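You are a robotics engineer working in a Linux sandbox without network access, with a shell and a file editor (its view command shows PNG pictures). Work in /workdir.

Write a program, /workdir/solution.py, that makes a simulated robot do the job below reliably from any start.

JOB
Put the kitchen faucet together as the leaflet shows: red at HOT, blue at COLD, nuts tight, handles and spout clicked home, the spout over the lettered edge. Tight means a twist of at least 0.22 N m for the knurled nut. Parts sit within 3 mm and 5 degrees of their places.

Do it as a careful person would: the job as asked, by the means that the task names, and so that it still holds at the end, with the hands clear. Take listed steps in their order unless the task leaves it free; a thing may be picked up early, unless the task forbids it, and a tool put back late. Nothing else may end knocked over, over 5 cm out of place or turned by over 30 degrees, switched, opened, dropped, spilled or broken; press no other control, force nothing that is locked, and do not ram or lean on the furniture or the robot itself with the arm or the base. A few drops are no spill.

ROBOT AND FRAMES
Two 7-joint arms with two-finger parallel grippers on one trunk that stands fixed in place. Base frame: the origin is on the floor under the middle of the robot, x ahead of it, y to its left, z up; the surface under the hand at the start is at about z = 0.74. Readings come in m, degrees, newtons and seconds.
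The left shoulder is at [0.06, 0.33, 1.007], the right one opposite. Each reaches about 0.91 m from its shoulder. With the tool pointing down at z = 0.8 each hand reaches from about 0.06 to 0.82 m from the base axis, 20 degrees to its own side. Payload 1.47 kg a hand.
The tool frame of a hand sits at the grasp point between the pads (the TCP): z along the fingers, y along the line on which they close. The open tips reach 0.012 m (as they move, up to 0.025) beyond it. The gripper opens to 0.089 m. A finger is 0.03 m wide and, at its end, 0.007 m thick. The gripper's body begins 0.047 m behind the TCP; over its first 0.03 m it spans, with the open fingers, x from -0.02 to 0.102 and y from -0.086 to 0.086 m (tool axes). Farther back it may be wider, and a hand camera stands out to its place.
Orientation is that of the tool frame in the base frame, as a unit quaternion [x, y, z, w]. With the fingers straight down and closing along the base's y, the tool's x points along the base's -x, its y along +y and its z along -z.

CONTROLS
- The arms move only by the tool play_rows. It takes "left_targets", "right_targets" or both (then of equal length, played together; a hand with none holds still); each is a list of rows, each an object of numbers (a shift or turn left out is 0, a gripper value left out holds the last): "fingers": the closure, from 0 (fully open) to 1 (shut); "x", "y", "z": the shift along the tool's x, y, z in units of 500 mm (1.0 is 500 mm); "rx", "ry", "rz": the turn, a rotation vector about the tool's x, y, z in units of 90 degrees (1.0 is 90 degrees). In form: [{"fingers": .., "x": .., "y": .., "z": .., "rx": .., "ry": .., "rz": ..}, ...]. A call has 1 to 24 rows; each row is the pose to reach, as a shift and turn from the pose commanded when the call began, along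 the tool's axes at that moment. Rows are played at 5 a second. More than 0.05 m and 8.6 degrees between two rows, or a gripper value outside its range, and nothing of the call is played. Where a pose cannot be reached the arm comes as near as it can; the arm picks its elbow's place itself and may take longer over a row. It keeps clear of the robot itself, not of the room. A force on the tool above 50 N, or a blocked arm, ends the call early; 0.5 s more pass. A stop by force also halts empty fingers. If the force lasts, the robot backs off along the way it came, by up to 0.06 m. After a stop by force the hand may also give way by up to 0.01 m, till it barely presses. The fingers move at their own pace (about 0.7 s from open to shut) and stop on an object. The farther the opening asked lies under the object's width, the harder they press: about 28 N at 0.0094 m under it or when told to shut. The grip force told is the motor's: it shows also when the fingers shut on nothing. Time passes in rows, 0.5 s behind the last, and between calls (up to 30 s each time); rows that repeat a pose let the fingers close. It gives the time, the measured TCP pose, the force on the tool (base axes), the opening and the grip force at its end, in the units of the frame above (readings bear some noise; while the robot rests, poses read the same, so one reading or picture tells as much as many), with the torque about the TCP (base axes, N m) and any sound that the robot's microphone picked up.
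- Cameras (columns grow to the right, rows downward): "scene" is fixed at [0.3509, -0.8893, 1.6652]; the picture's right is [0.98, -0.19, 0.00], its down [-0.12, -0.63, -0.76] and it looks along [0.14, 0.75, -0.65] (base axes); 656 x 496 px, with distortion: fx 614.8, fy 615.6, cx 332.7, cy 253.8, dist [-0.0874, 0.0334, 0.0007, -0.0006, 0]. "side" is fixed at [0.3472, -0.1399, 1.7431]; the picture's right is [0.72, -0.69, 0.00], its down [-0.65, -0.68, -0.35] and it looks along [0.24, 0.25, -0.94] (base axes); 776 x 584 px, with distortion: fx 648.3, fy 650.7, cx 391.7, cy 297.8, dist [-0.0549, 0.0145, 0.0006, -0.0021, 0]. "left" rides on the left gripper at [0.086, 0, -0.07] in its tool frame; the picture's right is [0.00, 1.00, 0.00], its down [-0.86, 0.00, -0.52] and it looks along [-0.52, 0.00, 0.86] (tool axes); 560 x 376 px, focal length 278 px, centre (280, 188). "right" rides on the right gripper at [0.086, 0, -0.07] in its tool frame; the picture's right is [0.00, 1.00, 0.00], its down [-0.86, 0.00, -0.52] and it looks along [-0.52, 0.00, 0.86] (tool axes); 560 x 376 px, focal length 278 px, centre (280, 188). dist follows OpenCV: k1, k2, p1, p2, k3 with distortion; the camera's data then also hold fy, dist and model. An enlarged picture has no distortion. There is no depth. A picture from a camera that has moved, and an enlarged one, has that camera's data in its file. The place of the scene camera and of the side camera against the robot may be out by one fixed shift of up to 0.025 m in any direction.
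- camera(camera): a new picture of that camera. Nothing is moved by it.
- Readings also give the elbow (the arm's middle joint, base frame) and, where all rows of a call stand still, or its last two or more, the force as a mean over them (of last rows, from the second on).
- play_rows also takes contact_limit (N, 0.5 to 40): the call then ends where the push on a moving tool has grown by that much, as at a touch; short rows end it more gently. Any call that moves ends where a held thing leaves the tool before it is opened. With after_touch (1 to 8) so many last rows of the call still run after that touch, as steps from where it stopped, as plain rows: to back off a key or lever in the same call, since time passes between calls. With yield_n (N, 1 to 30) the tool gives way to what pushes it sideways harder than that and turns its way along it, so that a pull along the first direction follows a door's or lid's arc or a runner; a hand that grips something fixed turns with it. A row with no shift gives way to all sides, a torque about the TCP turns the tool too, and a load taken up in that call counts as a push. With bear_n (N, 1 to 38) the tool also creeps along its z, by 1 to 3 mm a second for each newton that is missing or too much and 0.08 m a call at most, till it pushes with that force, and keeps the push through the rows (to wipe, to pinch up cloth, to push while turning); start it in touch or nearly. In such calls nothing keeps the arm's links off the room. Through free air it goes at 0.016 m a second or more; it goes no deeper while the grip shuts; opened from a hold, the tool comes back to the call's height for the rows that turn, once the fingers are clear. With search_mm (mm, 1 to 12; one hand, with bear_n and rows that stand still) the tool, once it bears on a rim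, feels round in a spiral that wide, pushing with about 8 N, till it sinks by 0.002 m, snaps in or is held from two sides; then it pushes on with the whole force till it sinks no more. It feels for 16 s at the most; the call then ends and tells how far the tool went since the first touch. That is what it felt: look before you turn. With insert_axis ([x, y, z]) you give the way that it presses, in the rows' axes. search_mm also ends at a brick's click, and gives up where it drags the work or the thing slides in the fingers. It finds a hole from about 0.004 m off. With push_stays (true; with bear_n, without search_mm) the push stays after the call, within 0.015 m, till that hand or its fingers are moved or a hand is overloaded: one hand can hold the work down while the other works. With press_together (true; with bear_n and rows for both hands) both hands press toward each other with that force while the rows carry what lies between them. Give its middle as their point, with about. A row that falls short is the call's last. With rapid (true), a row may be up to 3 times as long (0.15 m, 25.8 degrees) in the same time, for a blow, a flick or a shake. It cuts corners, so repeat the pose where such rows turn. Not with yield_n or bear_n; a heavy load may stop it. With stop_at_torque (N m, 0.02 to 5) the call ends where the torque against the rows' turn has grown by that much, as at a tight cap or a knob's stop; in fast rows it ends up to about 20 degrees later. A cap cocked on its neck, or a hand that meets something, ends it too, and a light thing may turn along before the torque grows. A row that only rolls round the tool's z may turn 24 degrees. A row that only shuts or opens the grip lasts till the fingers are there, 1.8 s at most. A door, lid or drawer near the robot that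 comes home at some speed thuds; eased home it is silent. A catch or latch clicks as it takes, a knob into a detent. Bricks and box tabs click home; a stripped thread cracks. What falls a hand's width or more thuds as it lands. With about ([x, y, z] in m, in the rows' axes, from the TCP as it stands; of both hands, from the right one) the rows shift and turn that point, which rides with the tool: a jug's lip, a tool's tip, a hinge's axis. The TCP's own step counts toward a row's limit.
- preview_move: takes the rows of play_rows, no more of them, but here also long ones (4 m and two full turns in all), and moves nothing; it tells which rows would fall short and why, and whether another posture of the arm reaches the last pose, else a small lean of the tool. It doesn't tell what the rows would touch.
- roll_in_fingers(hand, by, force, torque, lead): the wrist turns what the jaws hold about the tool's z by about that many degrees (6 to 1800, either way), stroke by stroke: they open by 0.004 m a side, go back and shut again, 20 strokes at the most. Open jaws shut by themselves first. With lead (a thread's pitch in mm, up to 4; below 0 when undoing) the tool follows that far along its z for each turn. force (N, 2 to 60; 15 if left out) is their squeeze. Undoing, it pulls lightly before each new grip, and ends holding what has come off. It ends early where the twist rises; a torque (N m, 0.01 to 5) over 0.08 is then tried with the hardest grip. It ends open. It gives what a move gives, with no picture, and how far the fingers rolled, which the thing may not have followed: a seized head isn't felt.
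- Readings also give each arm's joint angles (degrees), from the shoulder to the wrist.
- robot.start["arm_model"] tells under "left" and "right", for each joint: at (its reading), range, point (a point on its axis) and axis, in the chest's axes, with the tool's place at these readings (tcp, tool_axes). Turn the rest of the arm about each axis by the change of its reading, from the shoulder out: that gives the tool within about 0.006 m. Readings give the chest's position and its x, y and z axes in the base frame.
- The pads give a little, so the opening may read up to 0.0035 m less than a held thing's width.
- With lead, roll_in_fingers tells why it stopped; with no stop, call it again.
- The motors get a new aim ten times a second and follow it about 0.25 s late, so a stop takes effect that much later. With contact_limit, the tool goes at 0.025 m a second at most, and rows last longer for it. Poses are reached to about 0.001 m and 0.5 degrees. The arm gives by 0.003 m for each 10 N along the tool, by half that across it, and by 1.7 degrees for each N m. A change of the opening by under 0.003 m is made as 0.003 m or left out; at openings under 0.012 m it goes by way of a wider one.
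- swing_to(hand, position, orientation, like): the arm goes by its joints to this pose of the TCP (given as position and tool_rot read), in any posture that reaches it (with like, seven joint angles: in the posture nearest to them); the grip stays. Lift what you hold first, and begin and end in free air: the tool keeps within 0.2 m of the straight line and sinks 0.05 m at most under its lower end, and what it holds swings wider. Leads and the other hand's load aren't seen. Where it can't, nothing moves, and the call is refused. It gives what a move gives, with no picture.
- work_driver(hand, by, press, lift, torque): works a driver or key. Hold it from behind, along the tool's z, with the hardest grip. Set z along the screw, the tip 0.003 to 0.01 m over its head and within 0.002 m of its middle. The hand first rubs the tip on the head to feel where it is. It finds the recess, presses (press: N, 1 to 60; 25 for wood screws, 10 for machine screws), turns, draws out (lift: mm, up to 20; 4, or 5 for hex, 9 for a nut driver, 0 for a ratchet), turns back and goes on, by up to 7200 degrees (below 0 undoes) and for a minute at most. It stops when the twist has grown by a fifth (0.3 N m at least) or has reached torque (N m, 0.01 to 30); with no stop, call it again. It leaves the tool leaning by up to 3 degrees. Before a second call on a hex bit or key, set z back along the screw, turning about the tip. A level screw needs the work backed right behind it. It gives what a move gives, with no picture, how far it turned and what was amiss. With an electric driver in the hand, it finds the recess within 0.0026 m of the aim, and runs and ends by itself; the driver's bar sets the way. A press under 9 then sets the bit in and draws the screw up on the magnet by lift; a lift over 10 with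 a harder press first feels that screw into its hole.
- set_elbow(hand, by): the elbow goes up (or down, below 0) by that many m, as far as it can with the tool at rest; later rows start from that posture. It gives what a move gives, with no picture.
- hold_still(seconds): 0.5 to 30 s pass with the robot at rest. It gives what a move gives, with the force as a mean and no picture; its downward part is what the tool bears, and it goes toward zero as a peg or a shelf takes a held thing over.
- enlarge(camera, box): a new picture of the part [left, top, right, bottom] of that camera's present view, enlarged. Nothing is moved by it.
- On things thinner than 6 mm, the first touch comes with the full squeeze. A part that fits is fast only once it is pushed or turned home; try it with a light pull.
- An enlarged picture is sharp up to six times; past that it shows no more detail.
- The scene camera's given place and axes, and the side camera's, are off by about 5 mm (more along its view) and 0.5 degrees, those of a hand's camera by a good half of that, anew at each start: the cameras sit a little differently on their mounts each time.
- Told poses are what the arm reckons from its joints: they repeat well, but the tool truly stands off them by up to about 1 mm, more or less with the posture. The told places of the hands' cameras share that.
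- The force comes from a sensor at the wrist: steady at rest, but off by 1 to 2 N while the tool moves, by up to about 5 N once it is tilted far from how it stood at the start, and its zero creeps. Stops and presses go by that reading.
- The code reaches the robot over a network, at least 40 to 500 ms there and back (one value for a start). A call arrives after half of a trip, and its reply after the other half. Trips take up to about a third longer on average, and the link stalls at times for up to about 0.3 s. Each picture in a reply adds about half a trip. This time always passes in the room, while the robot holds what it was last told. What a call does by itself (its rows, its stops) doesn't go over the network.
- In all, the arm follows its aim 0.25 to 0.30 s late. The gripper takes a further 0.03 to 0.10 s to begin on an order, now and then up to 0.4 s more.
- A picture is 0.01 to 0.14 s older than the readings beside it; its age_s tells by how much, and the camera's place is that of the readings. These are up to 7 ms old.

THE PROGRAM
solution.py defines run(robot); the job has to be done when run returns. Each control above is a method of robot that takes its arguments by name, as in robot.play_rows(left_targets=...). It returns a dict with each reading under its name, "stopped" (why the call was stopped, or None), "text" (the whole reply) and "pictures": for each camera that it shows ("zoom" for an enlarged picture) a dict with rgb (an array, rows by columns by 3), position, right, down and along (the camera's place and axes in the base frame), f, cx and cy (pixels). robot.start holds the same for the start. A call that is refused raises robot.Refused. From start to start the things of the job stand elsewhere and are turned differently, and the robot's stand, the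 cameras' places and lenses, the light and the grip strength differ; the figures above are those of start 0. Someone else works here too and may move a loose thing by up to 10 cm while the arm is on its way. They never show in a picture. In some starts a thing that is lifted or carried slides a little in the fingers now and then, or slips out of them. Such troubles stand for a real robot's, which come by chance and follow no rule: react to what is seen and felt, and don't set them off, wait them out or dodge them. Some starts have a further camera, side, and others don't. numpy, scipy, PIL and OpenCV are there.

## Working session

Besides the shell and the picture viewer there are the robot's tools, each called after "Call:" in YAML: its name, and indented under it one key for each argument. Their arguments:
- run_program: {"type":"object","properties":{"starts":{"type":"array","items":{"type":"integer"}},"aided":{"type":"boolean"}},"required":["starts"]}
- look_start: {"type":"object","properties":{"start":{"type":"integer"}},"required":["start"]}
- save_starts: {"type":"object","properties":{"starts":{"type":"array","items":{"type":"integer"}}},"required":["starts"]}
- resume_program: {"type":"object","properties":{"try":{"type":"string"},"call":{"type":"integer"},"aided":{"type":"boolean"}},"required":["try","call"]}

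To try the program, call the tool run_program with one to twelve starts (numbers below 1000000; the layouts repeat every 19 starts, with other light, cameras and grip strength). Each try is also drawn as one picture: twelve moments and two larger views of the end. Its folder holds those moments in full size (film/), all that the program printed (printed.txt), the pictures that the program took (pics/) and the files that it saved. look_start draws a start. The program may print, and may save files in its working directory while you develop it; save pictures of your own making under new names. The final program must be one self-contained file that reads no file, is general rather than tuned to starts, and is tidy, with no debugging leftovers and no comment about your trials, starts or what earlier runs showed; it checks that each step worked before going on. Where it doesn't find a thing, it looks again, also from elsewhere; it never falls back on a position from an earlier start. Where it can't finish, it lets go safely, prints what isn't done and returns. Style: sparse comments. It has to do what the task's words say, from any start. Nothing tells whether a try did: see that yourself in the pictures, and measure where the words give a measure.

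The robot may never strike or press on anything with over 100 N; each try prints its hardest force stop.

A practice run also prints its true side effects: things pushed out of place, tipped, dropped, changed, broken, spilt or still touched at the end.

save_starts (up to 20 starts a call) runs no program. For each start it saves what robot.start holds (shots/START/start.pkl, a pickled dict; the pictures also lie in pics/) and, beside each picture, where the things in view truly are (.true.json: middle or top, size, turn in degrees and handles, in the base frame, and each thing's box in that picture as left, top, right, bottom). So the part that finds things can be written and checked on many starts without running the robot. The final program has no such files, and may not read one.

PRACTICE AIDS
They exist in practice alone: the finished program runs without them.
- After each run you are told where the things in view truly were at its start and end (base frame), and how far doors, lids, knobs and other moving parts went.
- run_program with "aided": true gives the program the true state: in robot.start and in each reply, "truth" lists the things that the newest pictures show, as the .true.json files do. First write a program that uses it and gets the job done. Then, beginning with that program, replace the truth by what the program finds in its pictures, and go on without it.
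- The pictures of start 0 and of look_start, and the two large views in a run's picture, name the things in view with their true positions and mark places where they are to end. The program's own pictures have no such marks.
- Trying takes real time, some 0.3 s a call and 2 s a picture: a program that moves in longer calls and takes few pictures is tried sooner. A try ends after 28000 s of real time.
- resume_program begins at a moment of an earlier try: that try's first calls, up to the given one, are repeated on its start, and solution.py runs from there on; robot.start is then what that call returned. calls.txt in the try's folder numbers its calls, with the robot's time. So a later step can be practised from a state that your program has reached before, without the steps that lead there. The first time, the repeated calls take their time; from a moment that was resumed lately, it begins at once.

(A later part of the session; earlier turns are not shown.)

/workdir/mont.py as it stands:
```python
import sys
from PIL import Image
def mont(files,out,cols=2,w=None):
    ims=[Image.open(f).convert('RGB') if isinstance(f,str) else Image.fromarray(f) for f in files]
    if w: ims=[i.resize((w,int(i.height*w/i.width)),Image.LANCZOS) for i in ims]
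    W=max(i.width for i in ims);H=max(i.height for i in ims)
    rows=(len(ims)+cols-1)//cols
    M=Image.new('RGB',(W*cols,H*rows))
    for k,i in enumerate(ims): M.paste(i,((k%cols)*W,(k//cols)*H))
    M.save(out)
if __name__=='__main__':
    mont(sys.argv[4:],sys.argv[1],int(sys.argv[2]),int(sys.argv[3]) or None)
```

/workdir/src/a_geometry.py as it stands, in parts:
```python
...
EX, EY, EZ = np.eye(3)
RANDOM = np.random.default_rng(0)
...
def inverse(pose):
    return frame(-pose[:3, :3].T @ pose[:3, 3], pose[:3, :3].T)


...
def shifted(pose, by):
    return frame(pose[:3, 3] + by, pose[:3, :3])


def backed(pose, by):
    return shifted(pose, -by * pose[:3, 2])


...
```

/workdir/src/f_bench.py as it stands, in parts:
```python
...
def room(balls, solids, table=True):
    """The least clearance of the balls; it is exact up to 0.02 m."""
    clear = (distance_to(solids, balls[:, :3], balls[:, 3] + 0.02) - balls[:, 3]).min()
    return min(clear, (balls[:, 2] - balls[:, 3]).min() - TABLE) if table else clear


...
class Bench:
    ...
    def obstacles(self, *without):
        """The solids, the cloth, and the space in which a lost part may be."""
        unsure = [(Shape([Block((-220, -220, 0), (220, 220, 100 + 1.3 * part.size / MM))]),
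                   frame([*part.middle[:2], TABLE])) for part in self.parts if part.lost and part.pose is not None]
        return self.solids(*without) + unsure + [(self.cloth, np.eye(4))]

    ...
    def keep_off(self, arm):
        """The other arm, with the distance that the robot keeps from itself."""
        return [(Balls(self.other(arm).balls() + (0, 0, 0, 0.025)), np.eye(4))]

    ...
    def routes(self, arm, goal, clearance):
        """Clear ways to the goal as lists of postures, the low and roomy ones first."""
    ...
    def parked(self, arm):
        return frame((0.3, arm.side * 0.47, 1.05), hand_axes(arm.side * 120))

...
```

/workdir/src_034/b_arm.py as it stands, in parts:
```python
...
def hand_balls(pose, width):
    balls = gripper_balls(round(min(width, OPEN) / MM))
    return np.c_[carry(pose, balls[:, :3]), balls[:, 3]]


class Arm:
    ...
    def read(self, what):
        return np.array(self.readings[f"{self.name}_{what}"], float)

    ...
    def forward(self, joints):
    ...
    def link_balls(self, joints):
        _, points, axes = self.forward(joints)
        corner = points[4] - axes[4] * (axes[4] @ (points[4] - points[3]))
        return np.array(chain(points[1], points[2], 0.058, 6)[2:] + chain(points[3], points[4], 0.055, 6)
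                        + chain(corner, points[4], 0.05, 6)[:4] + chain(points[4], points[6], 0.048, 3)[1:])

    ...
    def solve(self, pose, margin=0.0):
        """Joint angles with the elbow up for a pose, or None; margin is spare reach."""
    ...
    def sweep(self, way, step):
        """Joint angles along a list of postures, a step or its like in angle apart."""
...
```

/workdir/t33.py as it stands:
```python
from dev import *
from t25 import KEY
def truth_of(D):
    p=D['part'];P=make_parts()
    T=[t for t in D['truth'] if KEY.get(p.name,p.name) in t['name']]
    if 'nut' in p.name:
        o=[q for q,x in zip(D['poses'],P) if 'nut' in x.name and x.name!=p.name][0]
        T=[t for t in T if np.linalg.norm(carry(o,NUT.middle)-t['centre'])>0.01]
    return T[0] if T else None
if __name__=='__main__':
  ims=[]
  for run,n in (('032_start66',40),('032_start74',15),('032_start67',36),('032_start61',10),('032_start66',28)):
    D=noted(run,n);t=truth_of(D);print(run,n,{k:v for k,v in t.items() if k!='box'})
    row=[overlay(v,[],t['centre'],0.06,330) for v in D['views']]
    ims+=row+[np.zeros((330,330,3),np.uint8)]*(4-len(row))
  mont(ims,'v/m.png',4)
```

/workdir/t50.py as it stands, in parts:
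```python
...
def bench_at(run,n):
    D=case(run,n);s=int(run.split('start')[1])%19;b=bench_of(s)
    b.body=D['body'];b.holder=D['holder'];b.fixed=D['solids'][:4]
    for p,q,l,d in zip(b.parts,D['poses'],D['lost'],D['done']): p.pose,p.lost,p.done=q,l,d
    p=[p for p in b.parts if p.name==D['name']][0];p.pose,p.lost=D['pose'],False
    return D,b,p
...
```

```bash
cd /workdir && cat devnote.py && cat t35.py && cat dev.py && tail -5 runs/035_start91/calls.txt | cut -c1-300; ls runs/035_start91 | head -80 | tr '\n' ' '
```

```text
# dev only: prints notes, compares fits with the truth, keeps the views
import pickle as _pk, time as _tm
np.set_printoptions(precision=2,suppress=True,linewidth=200)
_D=dict(job=None,n=0,truth={})
_F=open('notes.txt','w')
def _p(*a,**k): print(*a,file=_F,flush=True)
_init=Job.__init__
def _i(self,robot):
    _D['job']=self;_init(self,robot)
Job.__init__=_i
_call=Arm.call
def _c(self,control,**k):
    load,self.load=self.load,None
    r=_call(self,control,**k)
    self.load=load
    if r.get('truth'): _D['truth']=r['truth']
    st=r.get('stopped')
    if r.get('heard') or (st and control!='roll_in_fingers'): _p('    [%s %s t=%.0f p=%s] %s | %s'%(self.name,control,r['clock'],self.pose[:3,3]/MM,(st or '').split('; the comm')[0].replace('the force on the tool changed by as much as was asked','touch')[:110],r.get('heard') or ''))
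    if load: self.check_hold(st or '')
    return r
Arm.call=_c
def note(*a):
    if len(a)==5 and isinstance(a[1],Part):
        tag,p,pose,su,views=a
        if pose is None: pose=np.eye(4)
        prior=pose if p.pose is None else p.pose
        key={'hot handle':'red cap','cold handle':'blue cap','hot nut':'nut','cold nut':'nut','spout':'faucet spout'}.get(p.name,p.name)
        c=carry(pose,p.shape.middle);t=[t for t in _D['truth'] if key in t['name']]
        tr=''
        if t:
            t=min(t,key=lambda t:np.linalg.norm(c-t['centre']));tr='| true-fit %s yaw %s tilt %s'%((t['centre']-c)/MM,t.get('yaw'),t.get('tilt'))
        _p('  %s#%d %s s=%.2f d=%s r=%s yaw %.1f tilt %.1f %s'%(tag,_D['n'],p.name,su,(c-carry(prior,p.shape.middle))/MM,turn_of(pose@inverse(prior)),heading(pose[:,0]),angle_between(pose[:3,2],EZ),tr))
        if views:
            J=_D['job'];V=[]
            for v in views:
                w=dict(v.__dict__);w['levels']={};V.append(w)
            _pk.dump(dict(tag=tag,name=p.name,prior=p.pose,pose=pose,views=V,poses=[q.pose for q in J.parts],lost=[q.lost for q in J.parts],fixed=[(x.low,x.high,y) for x,y in J.fixed],done=[q.done for q in J.parts],body=J.body,holder=J.holder,hands=[(x.pose,x.width) for x in J.arms],truth=_D['truth']),open('n%03d.pkl'%_D['n'],'wb'))
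            _D['n']+=1
    else:
        _p('  ',*[('%.3f'%x if isinstance(x,float) else x) for x in a])
_note=note
def note(*a):
    if a and isinstance(a[0],str) and a[0]=='TROUBLE' and not isinstance(a[1],Trouble):
        import traceback;_p(traceback.format_exc())
    _note(*a)
from t33 import *
def join_tiles(tiles):
    logs=[[np.log(t+1.0) for t in row] for row in tiles]
    top,bottom=(np.median(r[0][:,-1]-r[1][:,0],axis=0) for r in logs)
    left,right=(np.median(logs[0][k][-1]-logs[1][k][0],axis=0) for k in (0,1))
    g=np.linalg.lstsq([[-1,1,0,0],[0,0,-1,1],[-1,0,1,0],[0,-1,0,1]],np.array([top,bottom,left,right]),rcond=None)[0]
    g=np.exp(g).reshape(2,2,3)
    return np.vstack([np.hstack([np.clip(t*k,0,255).astype(np.uint8) for t,k in zip(row,gs)]) for row,gs in zip(tiles,g)]),g
def fixv(v):
    if v.rgb.shape[0]==752:
        v.rgb,g=join_tiles([[v.rgb[t:t+376,l:l+560] for l in (0,560)] for t in (0,376)]);v.levels={}
        return g
def case(run,n):
    D=noted(run,n);P=make_parts()
    D['solids']=[(BODY,D['body']),(HOLDER,D['holder'])]
    for (lo,hi,pose) in D['fixed']:
        if hi[1]>0.3: D['solids'].append((Shape([Block(lo/MM,hi/MM)]),pose))
        elif abs(hi[2]-0.012)<0.001: D['solids'].append((RACK,pose))
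    D['solids']+=[(p.shape,q) for p,q,l in zip(P,D['poses'],D['lost']) if q is not None and not l and p.name!=D['name']]
    return D
if __name__=='__main__':
    D=case('032_start66',28);a=[v.rgb.copy() for v in D['views'][2:]]
    for v in D['views']: print(fixv(v).round(2).tolist())
    mont(a+[v.rgb for v in D['views'][2:]],'v/m.png',2,700)
import os
os.environ["OMP_NUM_THREADS"]=os.environ["OPENBLAS_NUM_THREADS"]="1"
import glob,pickle,time,json,sys
for f in sorted(glob.glob('/workdir/src/*.py')): exec(compile(open(f).read(),f,'exec'))
from mont import mont
np.set_printoptions(precision=4,suppress=True,linewidth=160)
def overlay(view,solids,around=None,size=0.05,out=460,others=()):
    if around is None: im=view.rgb.copy(); k=1;o=np.zeros(2)
    else:
        uv,d=view.project(np.array(around)); h=size*view.f/d; k=out/2/h; o=uv-h
        im=cv2.warpAffine(view.rgb,np.array([[k,0,-k*o[0]],[0,k,-k*o[1]]]),(out,out),flags=cv2.INTER_CUBIC)
    for sh,pose in solids:
        e=place_edges(pose,sh.edges);P=view.contour(e);s=in_sight(view,P,list(solids)+list(others))
        for u in (view.project(P[s])[0]-o)*k: cv2.circle(im,tuple(np.round(u*16).astype(int)),16,(0,255,0),-1,cv2.LINE_AA,4)
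    return im
def fingers0(pose,w):
    return [carry(pose,Block((-18,s*(w/2/MM-2),-45),(18,s*(w/2/MM+22),tip_reach(w)/MM+2)).corners) for s in(1,-1)]
def old_views():
    L=pickle.load(open('/workdir/runs/004_start0/log.pkl','rb'));cal=pickle.load(open('/workdir/cal0.pkl','rb'))
    V={}
    for i,l in enumerate(L):
        if l['cam'] in cal:
            x=cal[l['cam']];v=View(l['pic'],l['cam'],frame(x[:3]*MM,turn(x[3:])));v.tag=l['tag'];v.cam=l['cam'];v.hide(hand_balls(frame(*l['pose']),OPEN));V[i]=v
    return V
def load(s):
    f=glob.glob(f'/workdir/runs/00[567]_start{s}/log.pkl')[0]
    D=pickle.load(open(f,'rb'));V=[]
    for l in D['log']:
        v=View(l['pic'],l['cam']);v.cam=l['cam'];v.tcp=l['pose'];v.hide(hand_balls(l['pose'],l['width']));V.append(v)
    return V,D['start']
import copy
def fit_dims(make,dims,groups,spreads=(1.5,1,0.7,0.5,0.4),fixed=(),free=LOOSE,perview=False,rounds=1):
    """groups: list of (pose, views). returns dims, poses"""
    dims={k:v+1e-3*np.sin(i+1) for i,(k,v) in enumerate(dims.items())}
    keys=[k for k in dims if k not in fixed]
    poses=[g[0] for g in groups]
    for sp in list(spreads)+[spreads[-1]]*rounds:
        sh=make(**dims); E0=sh.edges
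        dE=[]
        for k in keys:
            e=make(**{**dims,k:dims[k]+1e-5}).edges; dE.append((e-E0)/1e-5)
        dE=np.array(dE); W=[]
        for i,(p0,vs) in enumerate(groups):
            poses[i],s=fit(sh,poses[i],vs,free,(sp,))
            for v in vs:
                pv=fit(sh,poses[i],[v],(9,9,9,0,0,0),(max(sp,0.8),sp))[0] if perview else poses[i]
                if gap(pv,poses[i])[0]>0.003: pv=poses[i]
                w=copy.copy(v); w.pose=inverse(pv)@v.pose; w.eye=w.pose[:3,3]; W.append(w)
        def build(x,_):
            T=frame(x[len(keys):]*MM)
            return place_edges(T,E0+np.tensordot(x[:len(keys)],dE,1))
        x,s=fit_edges(build,[3]*(len(keys)+3),W,lambda x,_:[(sh,np.eye(4))],(sp,))
        for k,d in zip(keys,x): dims[k]+=d
        poses=[p@frame(x[len(keys):]*MM) for p in poses]
    print({k:round(float(v),2) for k,v in dims.items()},round(s,3))
    return make(**dims),poses
cv2.setNumThreads(1)
def loadc(s):
    C={**pickle.load(open('/workdir/cal2_0.pkl','rb')),**pickle.load(open('/workdir/cal2_10.pkl','rb'))}
    V,st=load(s)
    for v in V: v.set_mount(C[s,v.cam])
    st['pts']=C[s,'pts']
    return V,st,C[s]
def load2(s):
    fs=glob.glob(f'/workdir/runs/023_start{s}/log.pkl')
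    if not fs: return load(s)
    D=pickle.load(open(fs[0],'rb'));V=[]
    for l in D['log']:
        v=View(l['pic'],l['cam']);v.cam=l['cam'];v.tcp=l['pose'];v.hide(hand_balls(l['pose'],0));V.append(v)
    return V,D['start']
def world(s):
    V,st=load2(s);W=pickle.load(open(f'/workdir/v/world{s}.pkl','rb'));B=W['B']
    for v in V: v.set_mount(W['M'][v.hand])
    l=W['leaf']
    fx=[(BODY,B),(HOLDER,B@frame([0.05,-0.225,0])),(RACK,B@frame([0,0.225,0])),(Shape([Block(l[0]/MM,l[1]/MM)]),l[2])]
    return V,st,W,fx
class FakeRobot: pass
def bench_of(s):
    st=pickle.load(open(f'/workdir/shots/{s}/start.pkl','rb'));W=pickle.load(open(f'/workdir/v/world{s}.pkl','rb'));B=W['B'];l=W['leaf']
    r=FakeRobot();r.start=st;b=Bench(r);b.body=B;b.holder=B@frame([0.05,-0.225,0]);b.rack=B@frame([0,0.225,0])
    b.fixed=[(BODY,B),(HOLDER,b.holder),(RACK,b.rack),(Shape([Block(l[0]/MM,l[1]/MM)]),l[2])];b.cloth=Balls(W['cloth'])
    for p,q in zip(b.parts,W['poses']): p.pose=q;p.lost=False
    b.map_table()
    return b
def note(*a): pass
def noted(run,n):
    D=pickle.load(open(glob.glob(f'/workdir/runs/{run}/n{n:03d}.pkl')[0],'rb'));V=[]
    for w in D['views']:
        v=View.__new__(View);w.pop('clear',None);v.__dict__.update(w);v.free=v.free if v.free.dtype==np.uint16 else (v.free.astype(np.float32)*1000).astype(np.uint16);V.append(v)
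    for v in V: v.novel=np.ones_like(v.free,np.uint8)
    D['views']=V;P=make_parts();D['part']=[p for p in P if p.name==D['name']][0]
    D['others']=[(BODY,D['body']),(HOLDER,D['holder'])]+[(p.shape,q) for p,q in zip(P,D['poses']) if q is not None and p.name!=D['name']]
    return D
def shown(D,pose=None):
    out=[]
    for v in D['views']:
        im=overlay(v,[(D['part'].shape,D['pose'] if pose is None else pose)],others=D['others'])
        im[v.clear==0]=im[v.clear==0]*0.7+np.array([60,0,0]);out.append(im)
    return out
1151 2371.6 s hold_still
1152 2376.3 s hold_still
1153 2377.6 s hold_still
1154 2382.3 s hold_still
1155 2383.6 s hold_still
calls.txt film film.png n000.pkl n001.pkl n002.pkl n003.pkl n004.pkl n005.pkl n006.pkl n007.pkl n008.pkl n009.pkl n010.pkl n011.pkl n012.pkl n013.pkl n014.pkl n015.pkl n016.pkl n017.pkl n018.pkl n019.pkl n020.pkl n021.pkl n022.pkl n023.pkl n024.pkl n025.pkl n026.pkl n027.pkl n028.pkl n029.pkl n030.pkl n031.pkl n032.pkl n033.pkl n034.pkl n035.pkl n036.pkl n037.pkl n038.pkl n039.pkl n040.pkl n041.pkl n042.pkl n043.pkl n044.pkl n045.pkl n046.pkl n047.pkl n048.pkl n049.pkl n050.pkl n051.pkl n052.pkl n053.pkl n054.pkl notes.txt pics printed.txt solution.py 
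```

```bash
cd /workdir && cat src/g_plan.py
```

```text
# ---------------------------------------------------------------- grasps

# How much wider than the part the jaws open, the clearance and the spare reach asked, and the cost.
MARGINS = [(0.022, 0.006, 0.012, 0.0), (0.012, 0.003, 0.004, 0.8), (0.007, 0.0012, 0.001, 2.0)]
APPROACH = 0.065
TILTS = (-8, 8, *range(0, 360, 15), *range(38, 360, 90), *range(52, 360, 90))

Grasp = namedtuple("Grasp", "arm pinch width opening way_out goal")


def pinches(grips):
    """All ways to close the jaws on a part: the hand's poses in its frame, widths and costs."""
    poses, widths, costs = [], [], []
    for a, b, width, turns, cost in grips:
        a, b = np.array(a) * MM, np.array(b) * MM
        line = np.linspace(-0.5, 0.5, 12)[:, None] * np.linalg.norm(b - a) * EZ
        spins = np.array([frame((a + b) / 2, aligning(EZ, b - a) @ turn(EZ * (angle - 90))) for angle in turns])
        for tilt, depth, aside in product(TILTS, (2, 5, 8, 11, 15), (0, -8, 8)):
            tips = spun(EY * (180 + tilt)) @ frame((aside * MM, 0, depth * MM))
            x, _, z = carry(inverse(tips), line).T / MM
            contact = np.mean(np.clip(-z / 7, 0, 1) * np.clip((15.5 - abs(x)) / 3, 0, 1))
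            if contact > 0.28:
                poses.append(spins @ backed(tips, tip_reach(width * MM)))
                widths += [width * MM] * len(spins)
                costs += [cost + 1.5 * (1 - contact) + abs(aside) / 25 + depth / 100] * len(spins)
    return np.concatenate(poses), np.array(widths), np.array(costs)


def level_shifts(lengths):
    return [turn(EZ * angle) @ EX * length * MM for length in lengths for angle in range(0, 360, 15)]


def slides_freely(shape, pose, steps, solids):
    before = np.minimum(distance_to(solids, carry(pose, shape.skin)), MM)
    return all((distance_to(solids, carry(shifted(pose, step), shape.skin)) > before - 1.5 * MM).all()
               for step in steps)


def way_out(shape, pose, solids):
    """The shortest level shift after which a part can be lifted straight up."""
    in_a_hole = distance_to(solids, carry(pose, shape.skin)).min() < -7 * MM
    for shift in [] if in_a_hole else [np.zeros(3), *level_shifts((6, 12, 20, 30, 45))]:
        rises = [shift + EZ * rise * MM for rise in (3, 6, 10, 15, 22, 30, 40, 55)]
        if slides_freely(shape, pose, [*np.linspace(0, shift, 6)[1:], *rises], solids):
            return shift
    return np.zeros(3)


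def reaches(arm, stops, spare, obstacles):
    """Whether the arm gets to all the poses in much the same posture."""
    postures = []
    for stop in stops:
        postures.append(arm.solve(stop, spare))
        if postures[-1] is None:
            return False
    return np.ptp(postures, axis=0).max() < 45 and room(arm.link_balls(postures[0]), obstacles) > 0.015


def plan_grasp(bench, part, pose, goals, margins=MARGINS, steepest=68, grips=None):
    """The best grasp that takes the part from the pose to one of the goals, or None."""
    obstacles = bench.obstacles(part)
    shift = way_out(part.shape, pose, bench.solids(part))
    poses, widths, costs = pinches(grips or part.grips)
    tilts = np.degrees(np.arccos(np.clip(-poses[:, :3, 2] @ np.array([pose, *goals])[:, 2, :3].T, -1, 1)))
    goal_tilts, tilts = tilts[:, 1:], np.array([tilts[:, 0], tilts[:, 1:].min(1)])
    costs = costs + ((tilts / 45) ** 2 + tilts / 40).sum(0)
    for failed in part.failed:
        costs += 1.5 * (np.linalg.norm(poses[:, :3, 3] - failed[:3, 3], axis=1) < 0.02) * (
            np.einsum("nij,ij->n", poses[:, :3, :3], failed[:3, :3]) > 2.7)
    hands = pose @ poses
    tips = hands[:, 2, 3] + hands[:, 2, 2] * [tip_reach(width) for width in widths] - TABLE
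    tips -= 0.0155 * abs(hands[:, 2, 0]) + (widths / 2 + 0.01) * abs(hands[:, 2, 1])
    usable = np.flatnonzero((tilts.max(0) < steepest) & (tips > 2.4 * MM))
    options = sorted((costs[k] + margin[3] + 0.6 * np.linalg.norm(hands[k, :3, 3] - arm.shoulder), k, m, a)
                     for k in usable for m, margin in enumerate(margins) for a, arm in enumerate(bench.arms)
                     if np.linalg.norm(hands[k, :3, 3] - 0.247 * hands[k, :3, 2] - arm.shoulder) < 0.725)
    order = np.argsort([gap(goal, pose)[1] * (len(part.turns) > 1) for goal in goals], kind="stable")

    @lru_cache(maxsize=None)
    def pick_room(k, m):
        closed = hand_balls(hands[k], widths[k] + 0.004)
        if room(closed, [(part.shape, pose)], False) < 0.5 * MM or room(closed, []) < 1.5 * MM:
            return -1
        opened = [hand_balls(backed(hands[k], by), widths[k] + margins[m][0]) for by in (0, 0.02, 0.04, APPROACH)]
        clear = min(room(closed, obstacles, False), room(opened[0], obstacles, False))
        if clear < margins[m][1] or room(np.vstack(opened), [(part.shape, pose)], False) < MM:
            return -1
        lifted = [hand_balls(shifted(hands[k], shift + rise * EZ), widths[k]) for rise in (0, 0.02, 0.04)]
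        return min(clear, room(np.vstack(opened[1:] + lifted), obstacles, False))

    @lru_cache(maxsize=None)
    def can_place(rounded, width, m, a):
        hand = np.array(rounded).reshape(4, 4)
        stops = (hand, shifted(hand, part.lift * EZ), backed(hand, 0.04))
        if not reaches(bench.arms[a], stops, margins[m][2], obstacles):
            return False
        balls = [hand_balls(shifted(hand, rise * EZ), width) for rise in (0, part.lift / 2, part.lift)]
        balls += [hand_balls(backed(hand, by), width + margins[m][0]) for by in (0, 0.02, 0.04)]
        return room(np.vstack(balls), obstacles) > margins[m][1] / 4 + MM

    for _, k, m, a in options[:15000]:
        arm, hand = bench.arms[a], hands[k]
        stops = (hand, backed(hand, APPROACH), shifted(hand, shift + 0.04 * EZ))
        if pick_room(k, m) < margins[m][1] or not reaches(arm, stops, margins[m][2], obstacles):
            continue
        for g in order[goal_tilts[k, order] < min(tilts[1, k] + 10, steepest)]:
            if can_place(tuple((goals[g] @ poses[k]).round(5).ravel()), widths[k], m, a):
                return Grasp(arm, poses[k], widths[k], min(widths[k] + margins[m][0], OPEN), shift, goals[g])
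    return None


def turned(goal, turns):
    return [goal @ spun(EZ * angle) for angle in turns]


def holder_goals(bench):
    """The spout upright in its holder, the bend clear of the faucet."""
    goals = turned(frame(bench.holder[:3, 3], bench.body[:3, :3]), sorted(range(0, 181, 15), key=lambda angle: abs(angle - 35)))
    others = [solid for solid in bench.obstacles(bench.parts[-1]) if solid[0] is not HOLDER]
    return [goal for goal in goals if room(skin_balls(SPOUT, goal), others, False) > 0.012]


def free_rests(bench, part, least):
    """For each way in which the part can lie, the roomiest place near the robot; the best first."""
    spots, rests = floor_grid(*bench.region(), 0.015), []
    for lean in part.leans:
        for yaw in (0,) if abs(lean[2, 2]) > 0.999 and part.turns is ROUND else range(0, 360, 30):
            pose = resting(part.shape, turn(EZ * yaw) @ lean, np.zeros(3))
            skin = carry(pose, part.shape.skin[::max(1, len(part.shape.skin) // 40)])
            inside = spots[bench.overhang(spots[:, None] + skin).max(1) < 0.015]
            clear = distance_to(bench.obstacles(part), (inside[:, None] + skin).reshape(-1, 3), 0.05)
            clear = clear.reshape(len(inside), len(skin)).min(1)
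            worth = np.minimum(clear, 0.045) - 0.05 * np.linalg.norm(inside - (0.52, 0, TABLE), axis=1)
            if len(inside) and clear[worth.argmax()] > least:
                rests.append((worth.max(), shifted(pose, inside[worth.argmax()])))
    return [pose for _, pose in sorted(rests, key=lambda rest: -rest[0])]


def plan_by_stages(bench, part, goals, least):
    """A grasp that lays the part down so that a second one gets it to a goal, or at least into the open."""
    rests = [rest for rest in free_rests(bench, part, least)
             if angle_between(rest[2, :3], part.pose[2, :3]) < 130 or part.shape is not SPOUT]
    hemmed_in = part.shape is not SPOUT and room(skin_balls(part.shape, part.pose), bench.solids(part), False) < 0.02
    for steepest in (50, 68, None) if hemmed_in else (50, 68):
        for rest in list(rests):
            if not steepest or plan_grasp(bench, part, rest, goals, MARGINS[:2], steepest):
                grasp = plan_grasp(bench, part, part.pose, turned(rest, part.turns))
                if grasp:
                    return grasp
                rests = [other for other in rests if other is not rest]
    return None


def plan_drag(bench, plate, goals):
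    """How to draw the plate into the open by a corner of the shut fingers in its middle hole.

    Returns the arm, the hand's pose in the plate's frame and the shift, or None.
    """
    if plate.shape is not PLATE or plate.pose[2, 2] < 0.999 or plate.pose[2, 3] > TABLE + 0.005:
        return None
    obstacles, hooks = bench.obstacles(plate), []
    for roll, pitch, side in product((0, 12, -12), (35, -35, 50, -50), (90, -90)):
        rotation = turn(EY * roll) @ hand_axes(side, pitch)
        corner = np.array([0.015 * np.sign(-rotation[2, 0]), 0, tip_reach(0)])
        hooks.append(frame(0.008 * EZ - rotation @ corner, rotation))
    for margins in (MARGINS[:1], MARGINS[:2]):
        for shift in level_shifts((12, 20, 28, 36, 50)):
            pose = shifted(plate.pose, shift)
            if abs(unit(shift) @ pose[:3, 0]) < 0.7 or not slides_freely(
                    PLATE, plate.pose, np.linspace(0, 1.15 * shift, 6)[1:], obstacles):
                continue
            if not plan_grasp(bench, plate, pose, goals, margins, 20):
                continue
            for hook, arm in product(hooks, bench.nearest_arms(plate.middle)):
                hand = plate.pose @ hook
                stops = [hand, shifted(hand, 1.3 * shift), shifted(hand, 0.04 * EZ)]
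                if room(np.vstack([hand_balls(stop, 0) for stop in stops]), obstacles, False) > 0.004 \
                        and reaches(arm, stops, 0.008, obstacles):
                    return arm, hook, shift
    return None


def plan_nudge(bench, part):
    """How to push a small part that is hemmed in into the open with the shut fingers; told as a drag."""
    obstacles, skin = bench.obstacles(part), carry(part.pose, part.shape.skin)
    if part.shape in (PLATE, SPOUT) or skin[:, 2].min() > TABLE + 0.004:
        return None

    def worth(shift):
        clear = room(skin_balls(part.shape, shifted(part.pose, shift)), obstacles, False)
        return min(clear, 0.025) - 0.05 * np.linalg.norm(shift) - max(bench.overhang(part.middle + shift), 0)

    for shift in sorted(level_shifts((20, 40, 60, 90, 120)), key=worth, reverse=True):
        if worth(shift) < worth(np.zeros(3)) + 0.003:
            break
        if not slides_freely(part.shape, part.pose, np.linspace(0, 1.1 * shift, 12)[1:], obstacles):
            continue
        way, across = unit(shift), unit(np.cross(EZ, shift))
        behind = part.middle + way * (((skin - part.middle) @ way).min() - 0.011)
        for pitch, lean, aside, side in product((0, 15, -15, 30, -30), (0, 15, -15, -30), (0, 7, -7), (90, -90)):
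            tip = [*(behind + aside * MM * across)[:2], TABLE + 0.005 + abs(pitch) * MM / 4]
            hand = backed(frame(tip, turn(across * lean) @ hand_axes(heading(way) + side, pitch)), tip_reach(0))
            stops = [shifted(hand, by) for by in (*np.linspace(0, shift + 0.011 * way, 4), 0.02 * EZ, 0.04 * EZ)]
            if room(hand_balls(hand, 0), [(part.shape, part.pose)], False) > MM and room(
                    np.vstack([hand_balls(stop, 0) for stop in stops]), obstacles) > 2.5 * MM:
                for arm in bench.nearest_arms(part.middle):
                    if reaches(arm, stops, 0.002, obstacles):
                        return arm, inverse(part.pose) @ hand, shift
    return None
```

```bash
cd /workdir && cat > t62.py <<'E'
from t50 import *
D,b,p=bench_at('035_start91',54)
p.done=True
for a,(pose,w) in zip(b.arms,D['hands']):
    j=a.solve(pose); print(a.name,pose[:3,3],pose[:3,2],w,j)
    b.readings[a.name+'_position']=pose[:3,3];b.readings[a.name+'_tool_rot']=Rotation.from_matrix(pose[:3,:3]).as_quat();b.readings[a.name+'_width']=w;b.readings[a.name+'_joint angles']=j;a.aim=pose
a=b.arms[1]
for s in b.obstacles():
    print(s[0].high, room(hand_balls(a.pose,a.width),[s]), room(a.link_balls(a.read('joint angles')),[s]))
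print(inverse(p.pose)@a.pose)
for by in (0,0.01,0.02,0.03,0.04,0.06,0.08,0.1): print(by,room(hand_balls(backed(a.pose,by),a.width),b.obstacles()),room(hand_balls(shifted(a.pose,by*EZ),a.width),b.obstacles()),a.solve(backed(a.pose,by)))
print(a.solve(b.parked(a)))
E
python t62.py; tail -22 runs/035_start91/calls.txt | cut -c1-200
```

```text
left [0.5398 0.1022 1.0603] [ 0.182  -0.6817 -0.7086] 0.0 [ 12.2613  -5.3088   0.     119.4024  50.6131  54.2712  90.3896]
right [ 0.6496 -0.0907  0.9066] [-0.0008 -0.5012 -0.8654] 0.04 [ 31.8512  54.2668   0.      47.5824 -25.2668  94.6859 123.9548]
[0.054 0.16  0.09 ] 0.048277157086166235 0.15822020259888836
[0.03   0.024  0.0255] 0.13827715708616628 0.24822020259888844
[0.2296 0.33   0.004 ] 0.13827715708616628 0.21137294671426754
[0.065 0.022 0.012] 0.13827715708616628 0.24822020259888844
[0.027 0.13  0.016] 0.0720999379885145 0.18204298350123665
[0.014 0.014 0.056] 0.05989292588834943 0.13022020259888878
[0.014 0.014 0.056] 0.09857397112072916 0.2140620462526801
[0.021  0.021  0.0197] 0.06472690365580853 0.15152020259888843
[0.021  0.021  0.0197] 0.10222595932051215 0.22416749203744957
[0.028 0.028 0.034] 0.03933422286338582 0.11387219968229394
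[0.028 0.028 0.034] 0.08063817784698722 0.19323252694119636
[0.0204 0.0204 0.0235] 0.05056516431880012 0.17256470429408277
[0.0195 0.0195 0.1946] 0.010645515788074968 0.0460373406782245
1134 2329.3 s preview_move
1135 2334.8 s play_rows
1136 2335.1 s preview_move
1137 2340.7 s play_rows
1138 2341.1 s preview_move
1139 2346.5 s play_rows
1140 2346.8 s preview_move
1141 2350.2 s play_rows
1142 2350.5 s enlarge
1143 2353.3 s hold_still
1144 2354.6 s hold_still
1145 2355.0 s preview_move
1146 2360.5 s play_rows
1147 2360.8 s preview_move
1148 2364.2 s play_rows
1149 2365.6 s set_elbow
1150 2370.3 s hold_still
1151 2371.6 s hold_still
1152 2376.3 s hold_still
1153 2377.6 s hold_still
1154 2382.3 s hold_still
1155 2383.6 s hold_stillTraceback (most recent call last):
  File "/workdir/t62.py", line 9, in <module>
    print(s[0].high, room(hand_balls(a.pose,a.width),[s]), room(a.link_balls(a.read('joint angles')),[s]))
          ^^^^^^^^^
AttributeError: 'Balls' object has no attribute 'high'
```

View /workdir/runs/035_start91/film.png

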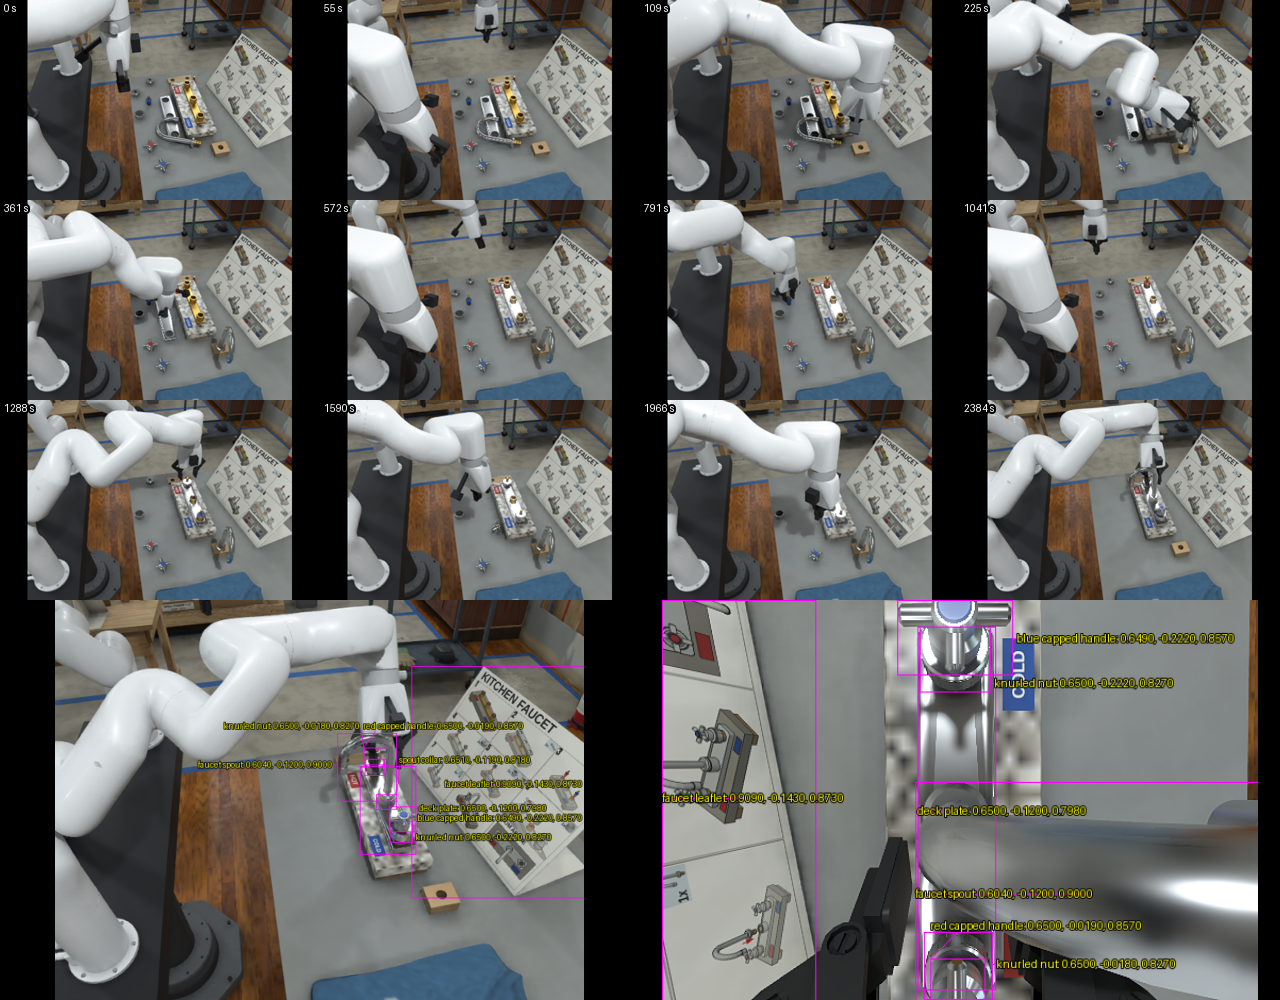

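```bash
cd /workdir && sed -i 's/print(s\[0\].high, /print(/' t62.py && python t62.py | tail -18
```

```text
0.03933422286338582 0.11387219968229394
0.08063817784698722 0.19323252694119636
0.05056516431880012 0.17256470429408277
0.010645515788074968 0.0460373406782245
0.13827715708616628 0.24822020259888844
[[ 0.0019 -1.      0.0056 -0.0012]
 [-0.8646 -0.0045 -0.5025  0.0297]
 [ 0.5025 -0.0039 -0.8646  0.1044]
 [ 0.      0.      0.      1.    ]]
0 0.010645515788074968 0.010645515788074968 [ 31.8512  54.2668   0.      47.5824 -25.2668  94.6859 123.9548]
0.01 0.012404575448130707 0.010646464727588005 [ 32.314   55.7136   0.      43.6684 -25.2478  97.1111 123.3103]
0.02 0.01508225441060317 0.010647426636842119 [ 32.7929  57.7344   0.      38.727  -25.3042  99.9537 122.4834]
0.03 0.01841544779153385 0.01064840151397984 None
0.04 0.020187938253046885 0.010649389357118701 None
0.06 0.020263712802947153 0.0070864931199286964 None
0.08 0.025056503421199073 -0.0031034829300871035 None
0.1 0.03510656942083222 0.002211352020665251 None
[-30.237  -39.9717   0.     137.5905  -0.0046  82.3839 -90.2508]
```

```bash
cd /workdir && grep -n "def distance_to" -A22 src/c_shapes.py && cat >> t62.py <<'E'
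import time
b.arms[0].readings['left_position']=b.parked(b.arms[0])[:3,3]
l=b.arms[0];pk=b.parked(l);b.readings['left_tool_rot']=Rotation.from_matrix(pk[:3,:3]).as_quat();b.readings['left_joint angles']=l.solve(pk)
obstacles=b.obstacles()+b.keep_off(a)
def clearance(joints):
    pose=a.forward(joints)[0]
    return room(np.vstack([hand_balls(pose,a.width),a.link_balls(joints)]),obstacles)
t=time.time();print(next(b.routes(a,b.parked(a),clearance),None),time.time()-t)
j0=a.read('joint angles')
for trial in range(6):
    t=time.time();way=[j0]
    for k in range(400):
        step=a.solve(a.forward(way[-1]+RANDOM.normal(size=7)*(4,4,0,6,6,6,8))[0])
        if step is not None and clearance(step)>clearance(way[-1])+0.002 and all(clearance(q)>clearance(way[-1])-0.003 for q in a.sweep([way[-1],step],0.008)):
            way.append(step)
            if clearance(step)>0.06: break
    print(k,len(way),[round(clearance(q),3) for q in way],a.forward(way[-1])[0][:3,3],time.time()-t)
E
python t62.py | tail -7
```

```text
0.02 0.01508225441060317 0.010647426636842119 [ 32.7929  57.7344   0.      38.727  -25.3042  99.9537 122.4834]
0.03 0.01841544779153385 0.01064840151397984 None
0.04 0.020187938253046885 0.010649389357118701 None
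0.06 0.020263712802947153 0.0070864931199286964 None
0.08 0.025056503421199073 -0.0031034829300871035 None
0.1 0.03510656942083222 0.002211352020665251 None
[-30.237  -39.9717   0.     137.5905  -0.0046  82.3839 -90.2508]
```

```bash
cd /workdir && grep -n "def distance_to" -A18 src/*.py | cut -d- -f3- ; cat >> t62.py <<'E'
import time
l=b.arms[0];pk=b.parked(l);b.readings['left_position']=pk[:3,3];b.readings['left_tool_rot']=Rotation.from_matrix(pk[:3,:3]).as_quat();b.readings['left_joint angles']=l.solve(pk)
obstacles=b.obstacles()+b.keep_off(a)
def clearance(joints):
    pose=a.forward(joints)[0]
    return room(np.vstack([hand_balls(pose,a.width),a.link_balls(joints)]),obstacles)
t=time.time();print(next(b.routes(a,b.parked(a),clearance),None),time.time()-t)
j0=a.read('joint angles')
for trial in range(6):
    t=time.time();way=[j0]
    for k in range(400):
        step=a.solve(a.forward(way[-1]+RANDOM.normal(size=7)*(4,4,0,6,6,6,8))[0])
        if step is not None and clearance(step)>clearance(way[-1])+0.002 and all(clearance(q)>clearance(way[-1])-0.003 for q in a.sweep([way[-1],step],0.008)):
            way.append(step)
            if clearance(step)>0.06: break
    print(k,len(way),[round(clearance(q),3) for q in way],a.forward(way[-1])[0][:3,3],time.time()-t)
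E
python t62.py | tail -7
```

```text
src/d_vision.py:74:def distance_to(solids, points, within=0.02):
    result = np.full(len(points), 1.0)
    for shape, pose in solids:
        result = np.minimum(result, shape.distance(carry(inverse(pose), points), within))
    return result


SIGHT_STEPS = np.r_[0.8, 1.6, 2.6, 4, 6, 8.5, 11.5, np.arange(15, 80, 5.0), np.arange(80, 200, 12.0)] * MM


def in_sight(view, points, solids):
    seen = view.shows(points)
    steps = points[seen, None] + SIGHT_STEPS[:, None] * unit(view.eye - points[seen])[:, None]
    depth = distance_to(solids, steps.reshape(-1, 3), 0).reshape(-1, len(SIGHT_STEPS))
    seen[seen] = depth.min(1) > -0.25 * MM
    return seen


def edge_candidates(view, edges, spread):
None 1.4276072978973389
9 3 [np.float64(0.011), np.float64(0.018), np.float64(0.062)] [0.5885 0.0395 0.9541] 0.10639667510986328
14 3 [np.float64(0.011), np.float64(0.02), np.float64(0.159)] [0.6709 0.0907 1.0665] 0.13368558883666992
21 3 [np.float64(0.011), np.float64(0.047), np.float64(0.085)] [0.6595 0.0077 1.0007] 0.1326000690460205
6 5 [np.float64(0.011), np.float64(0.022), np.float64(0.051), np.float64(0.055), np.float64(0.19)] [0.6654 0.1055 1.0958] 0.13632559776306152
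3 2 [np.float64(0.011), np.float64(0.091)] [0.6071 0.0528 0.9782] 0.06538987159729004
1 3 [np.float64(0.011), np.float64(0.029), np.float64(0.073)] [0.7032 0.0287 0.9797] 0.06670856475830078
```

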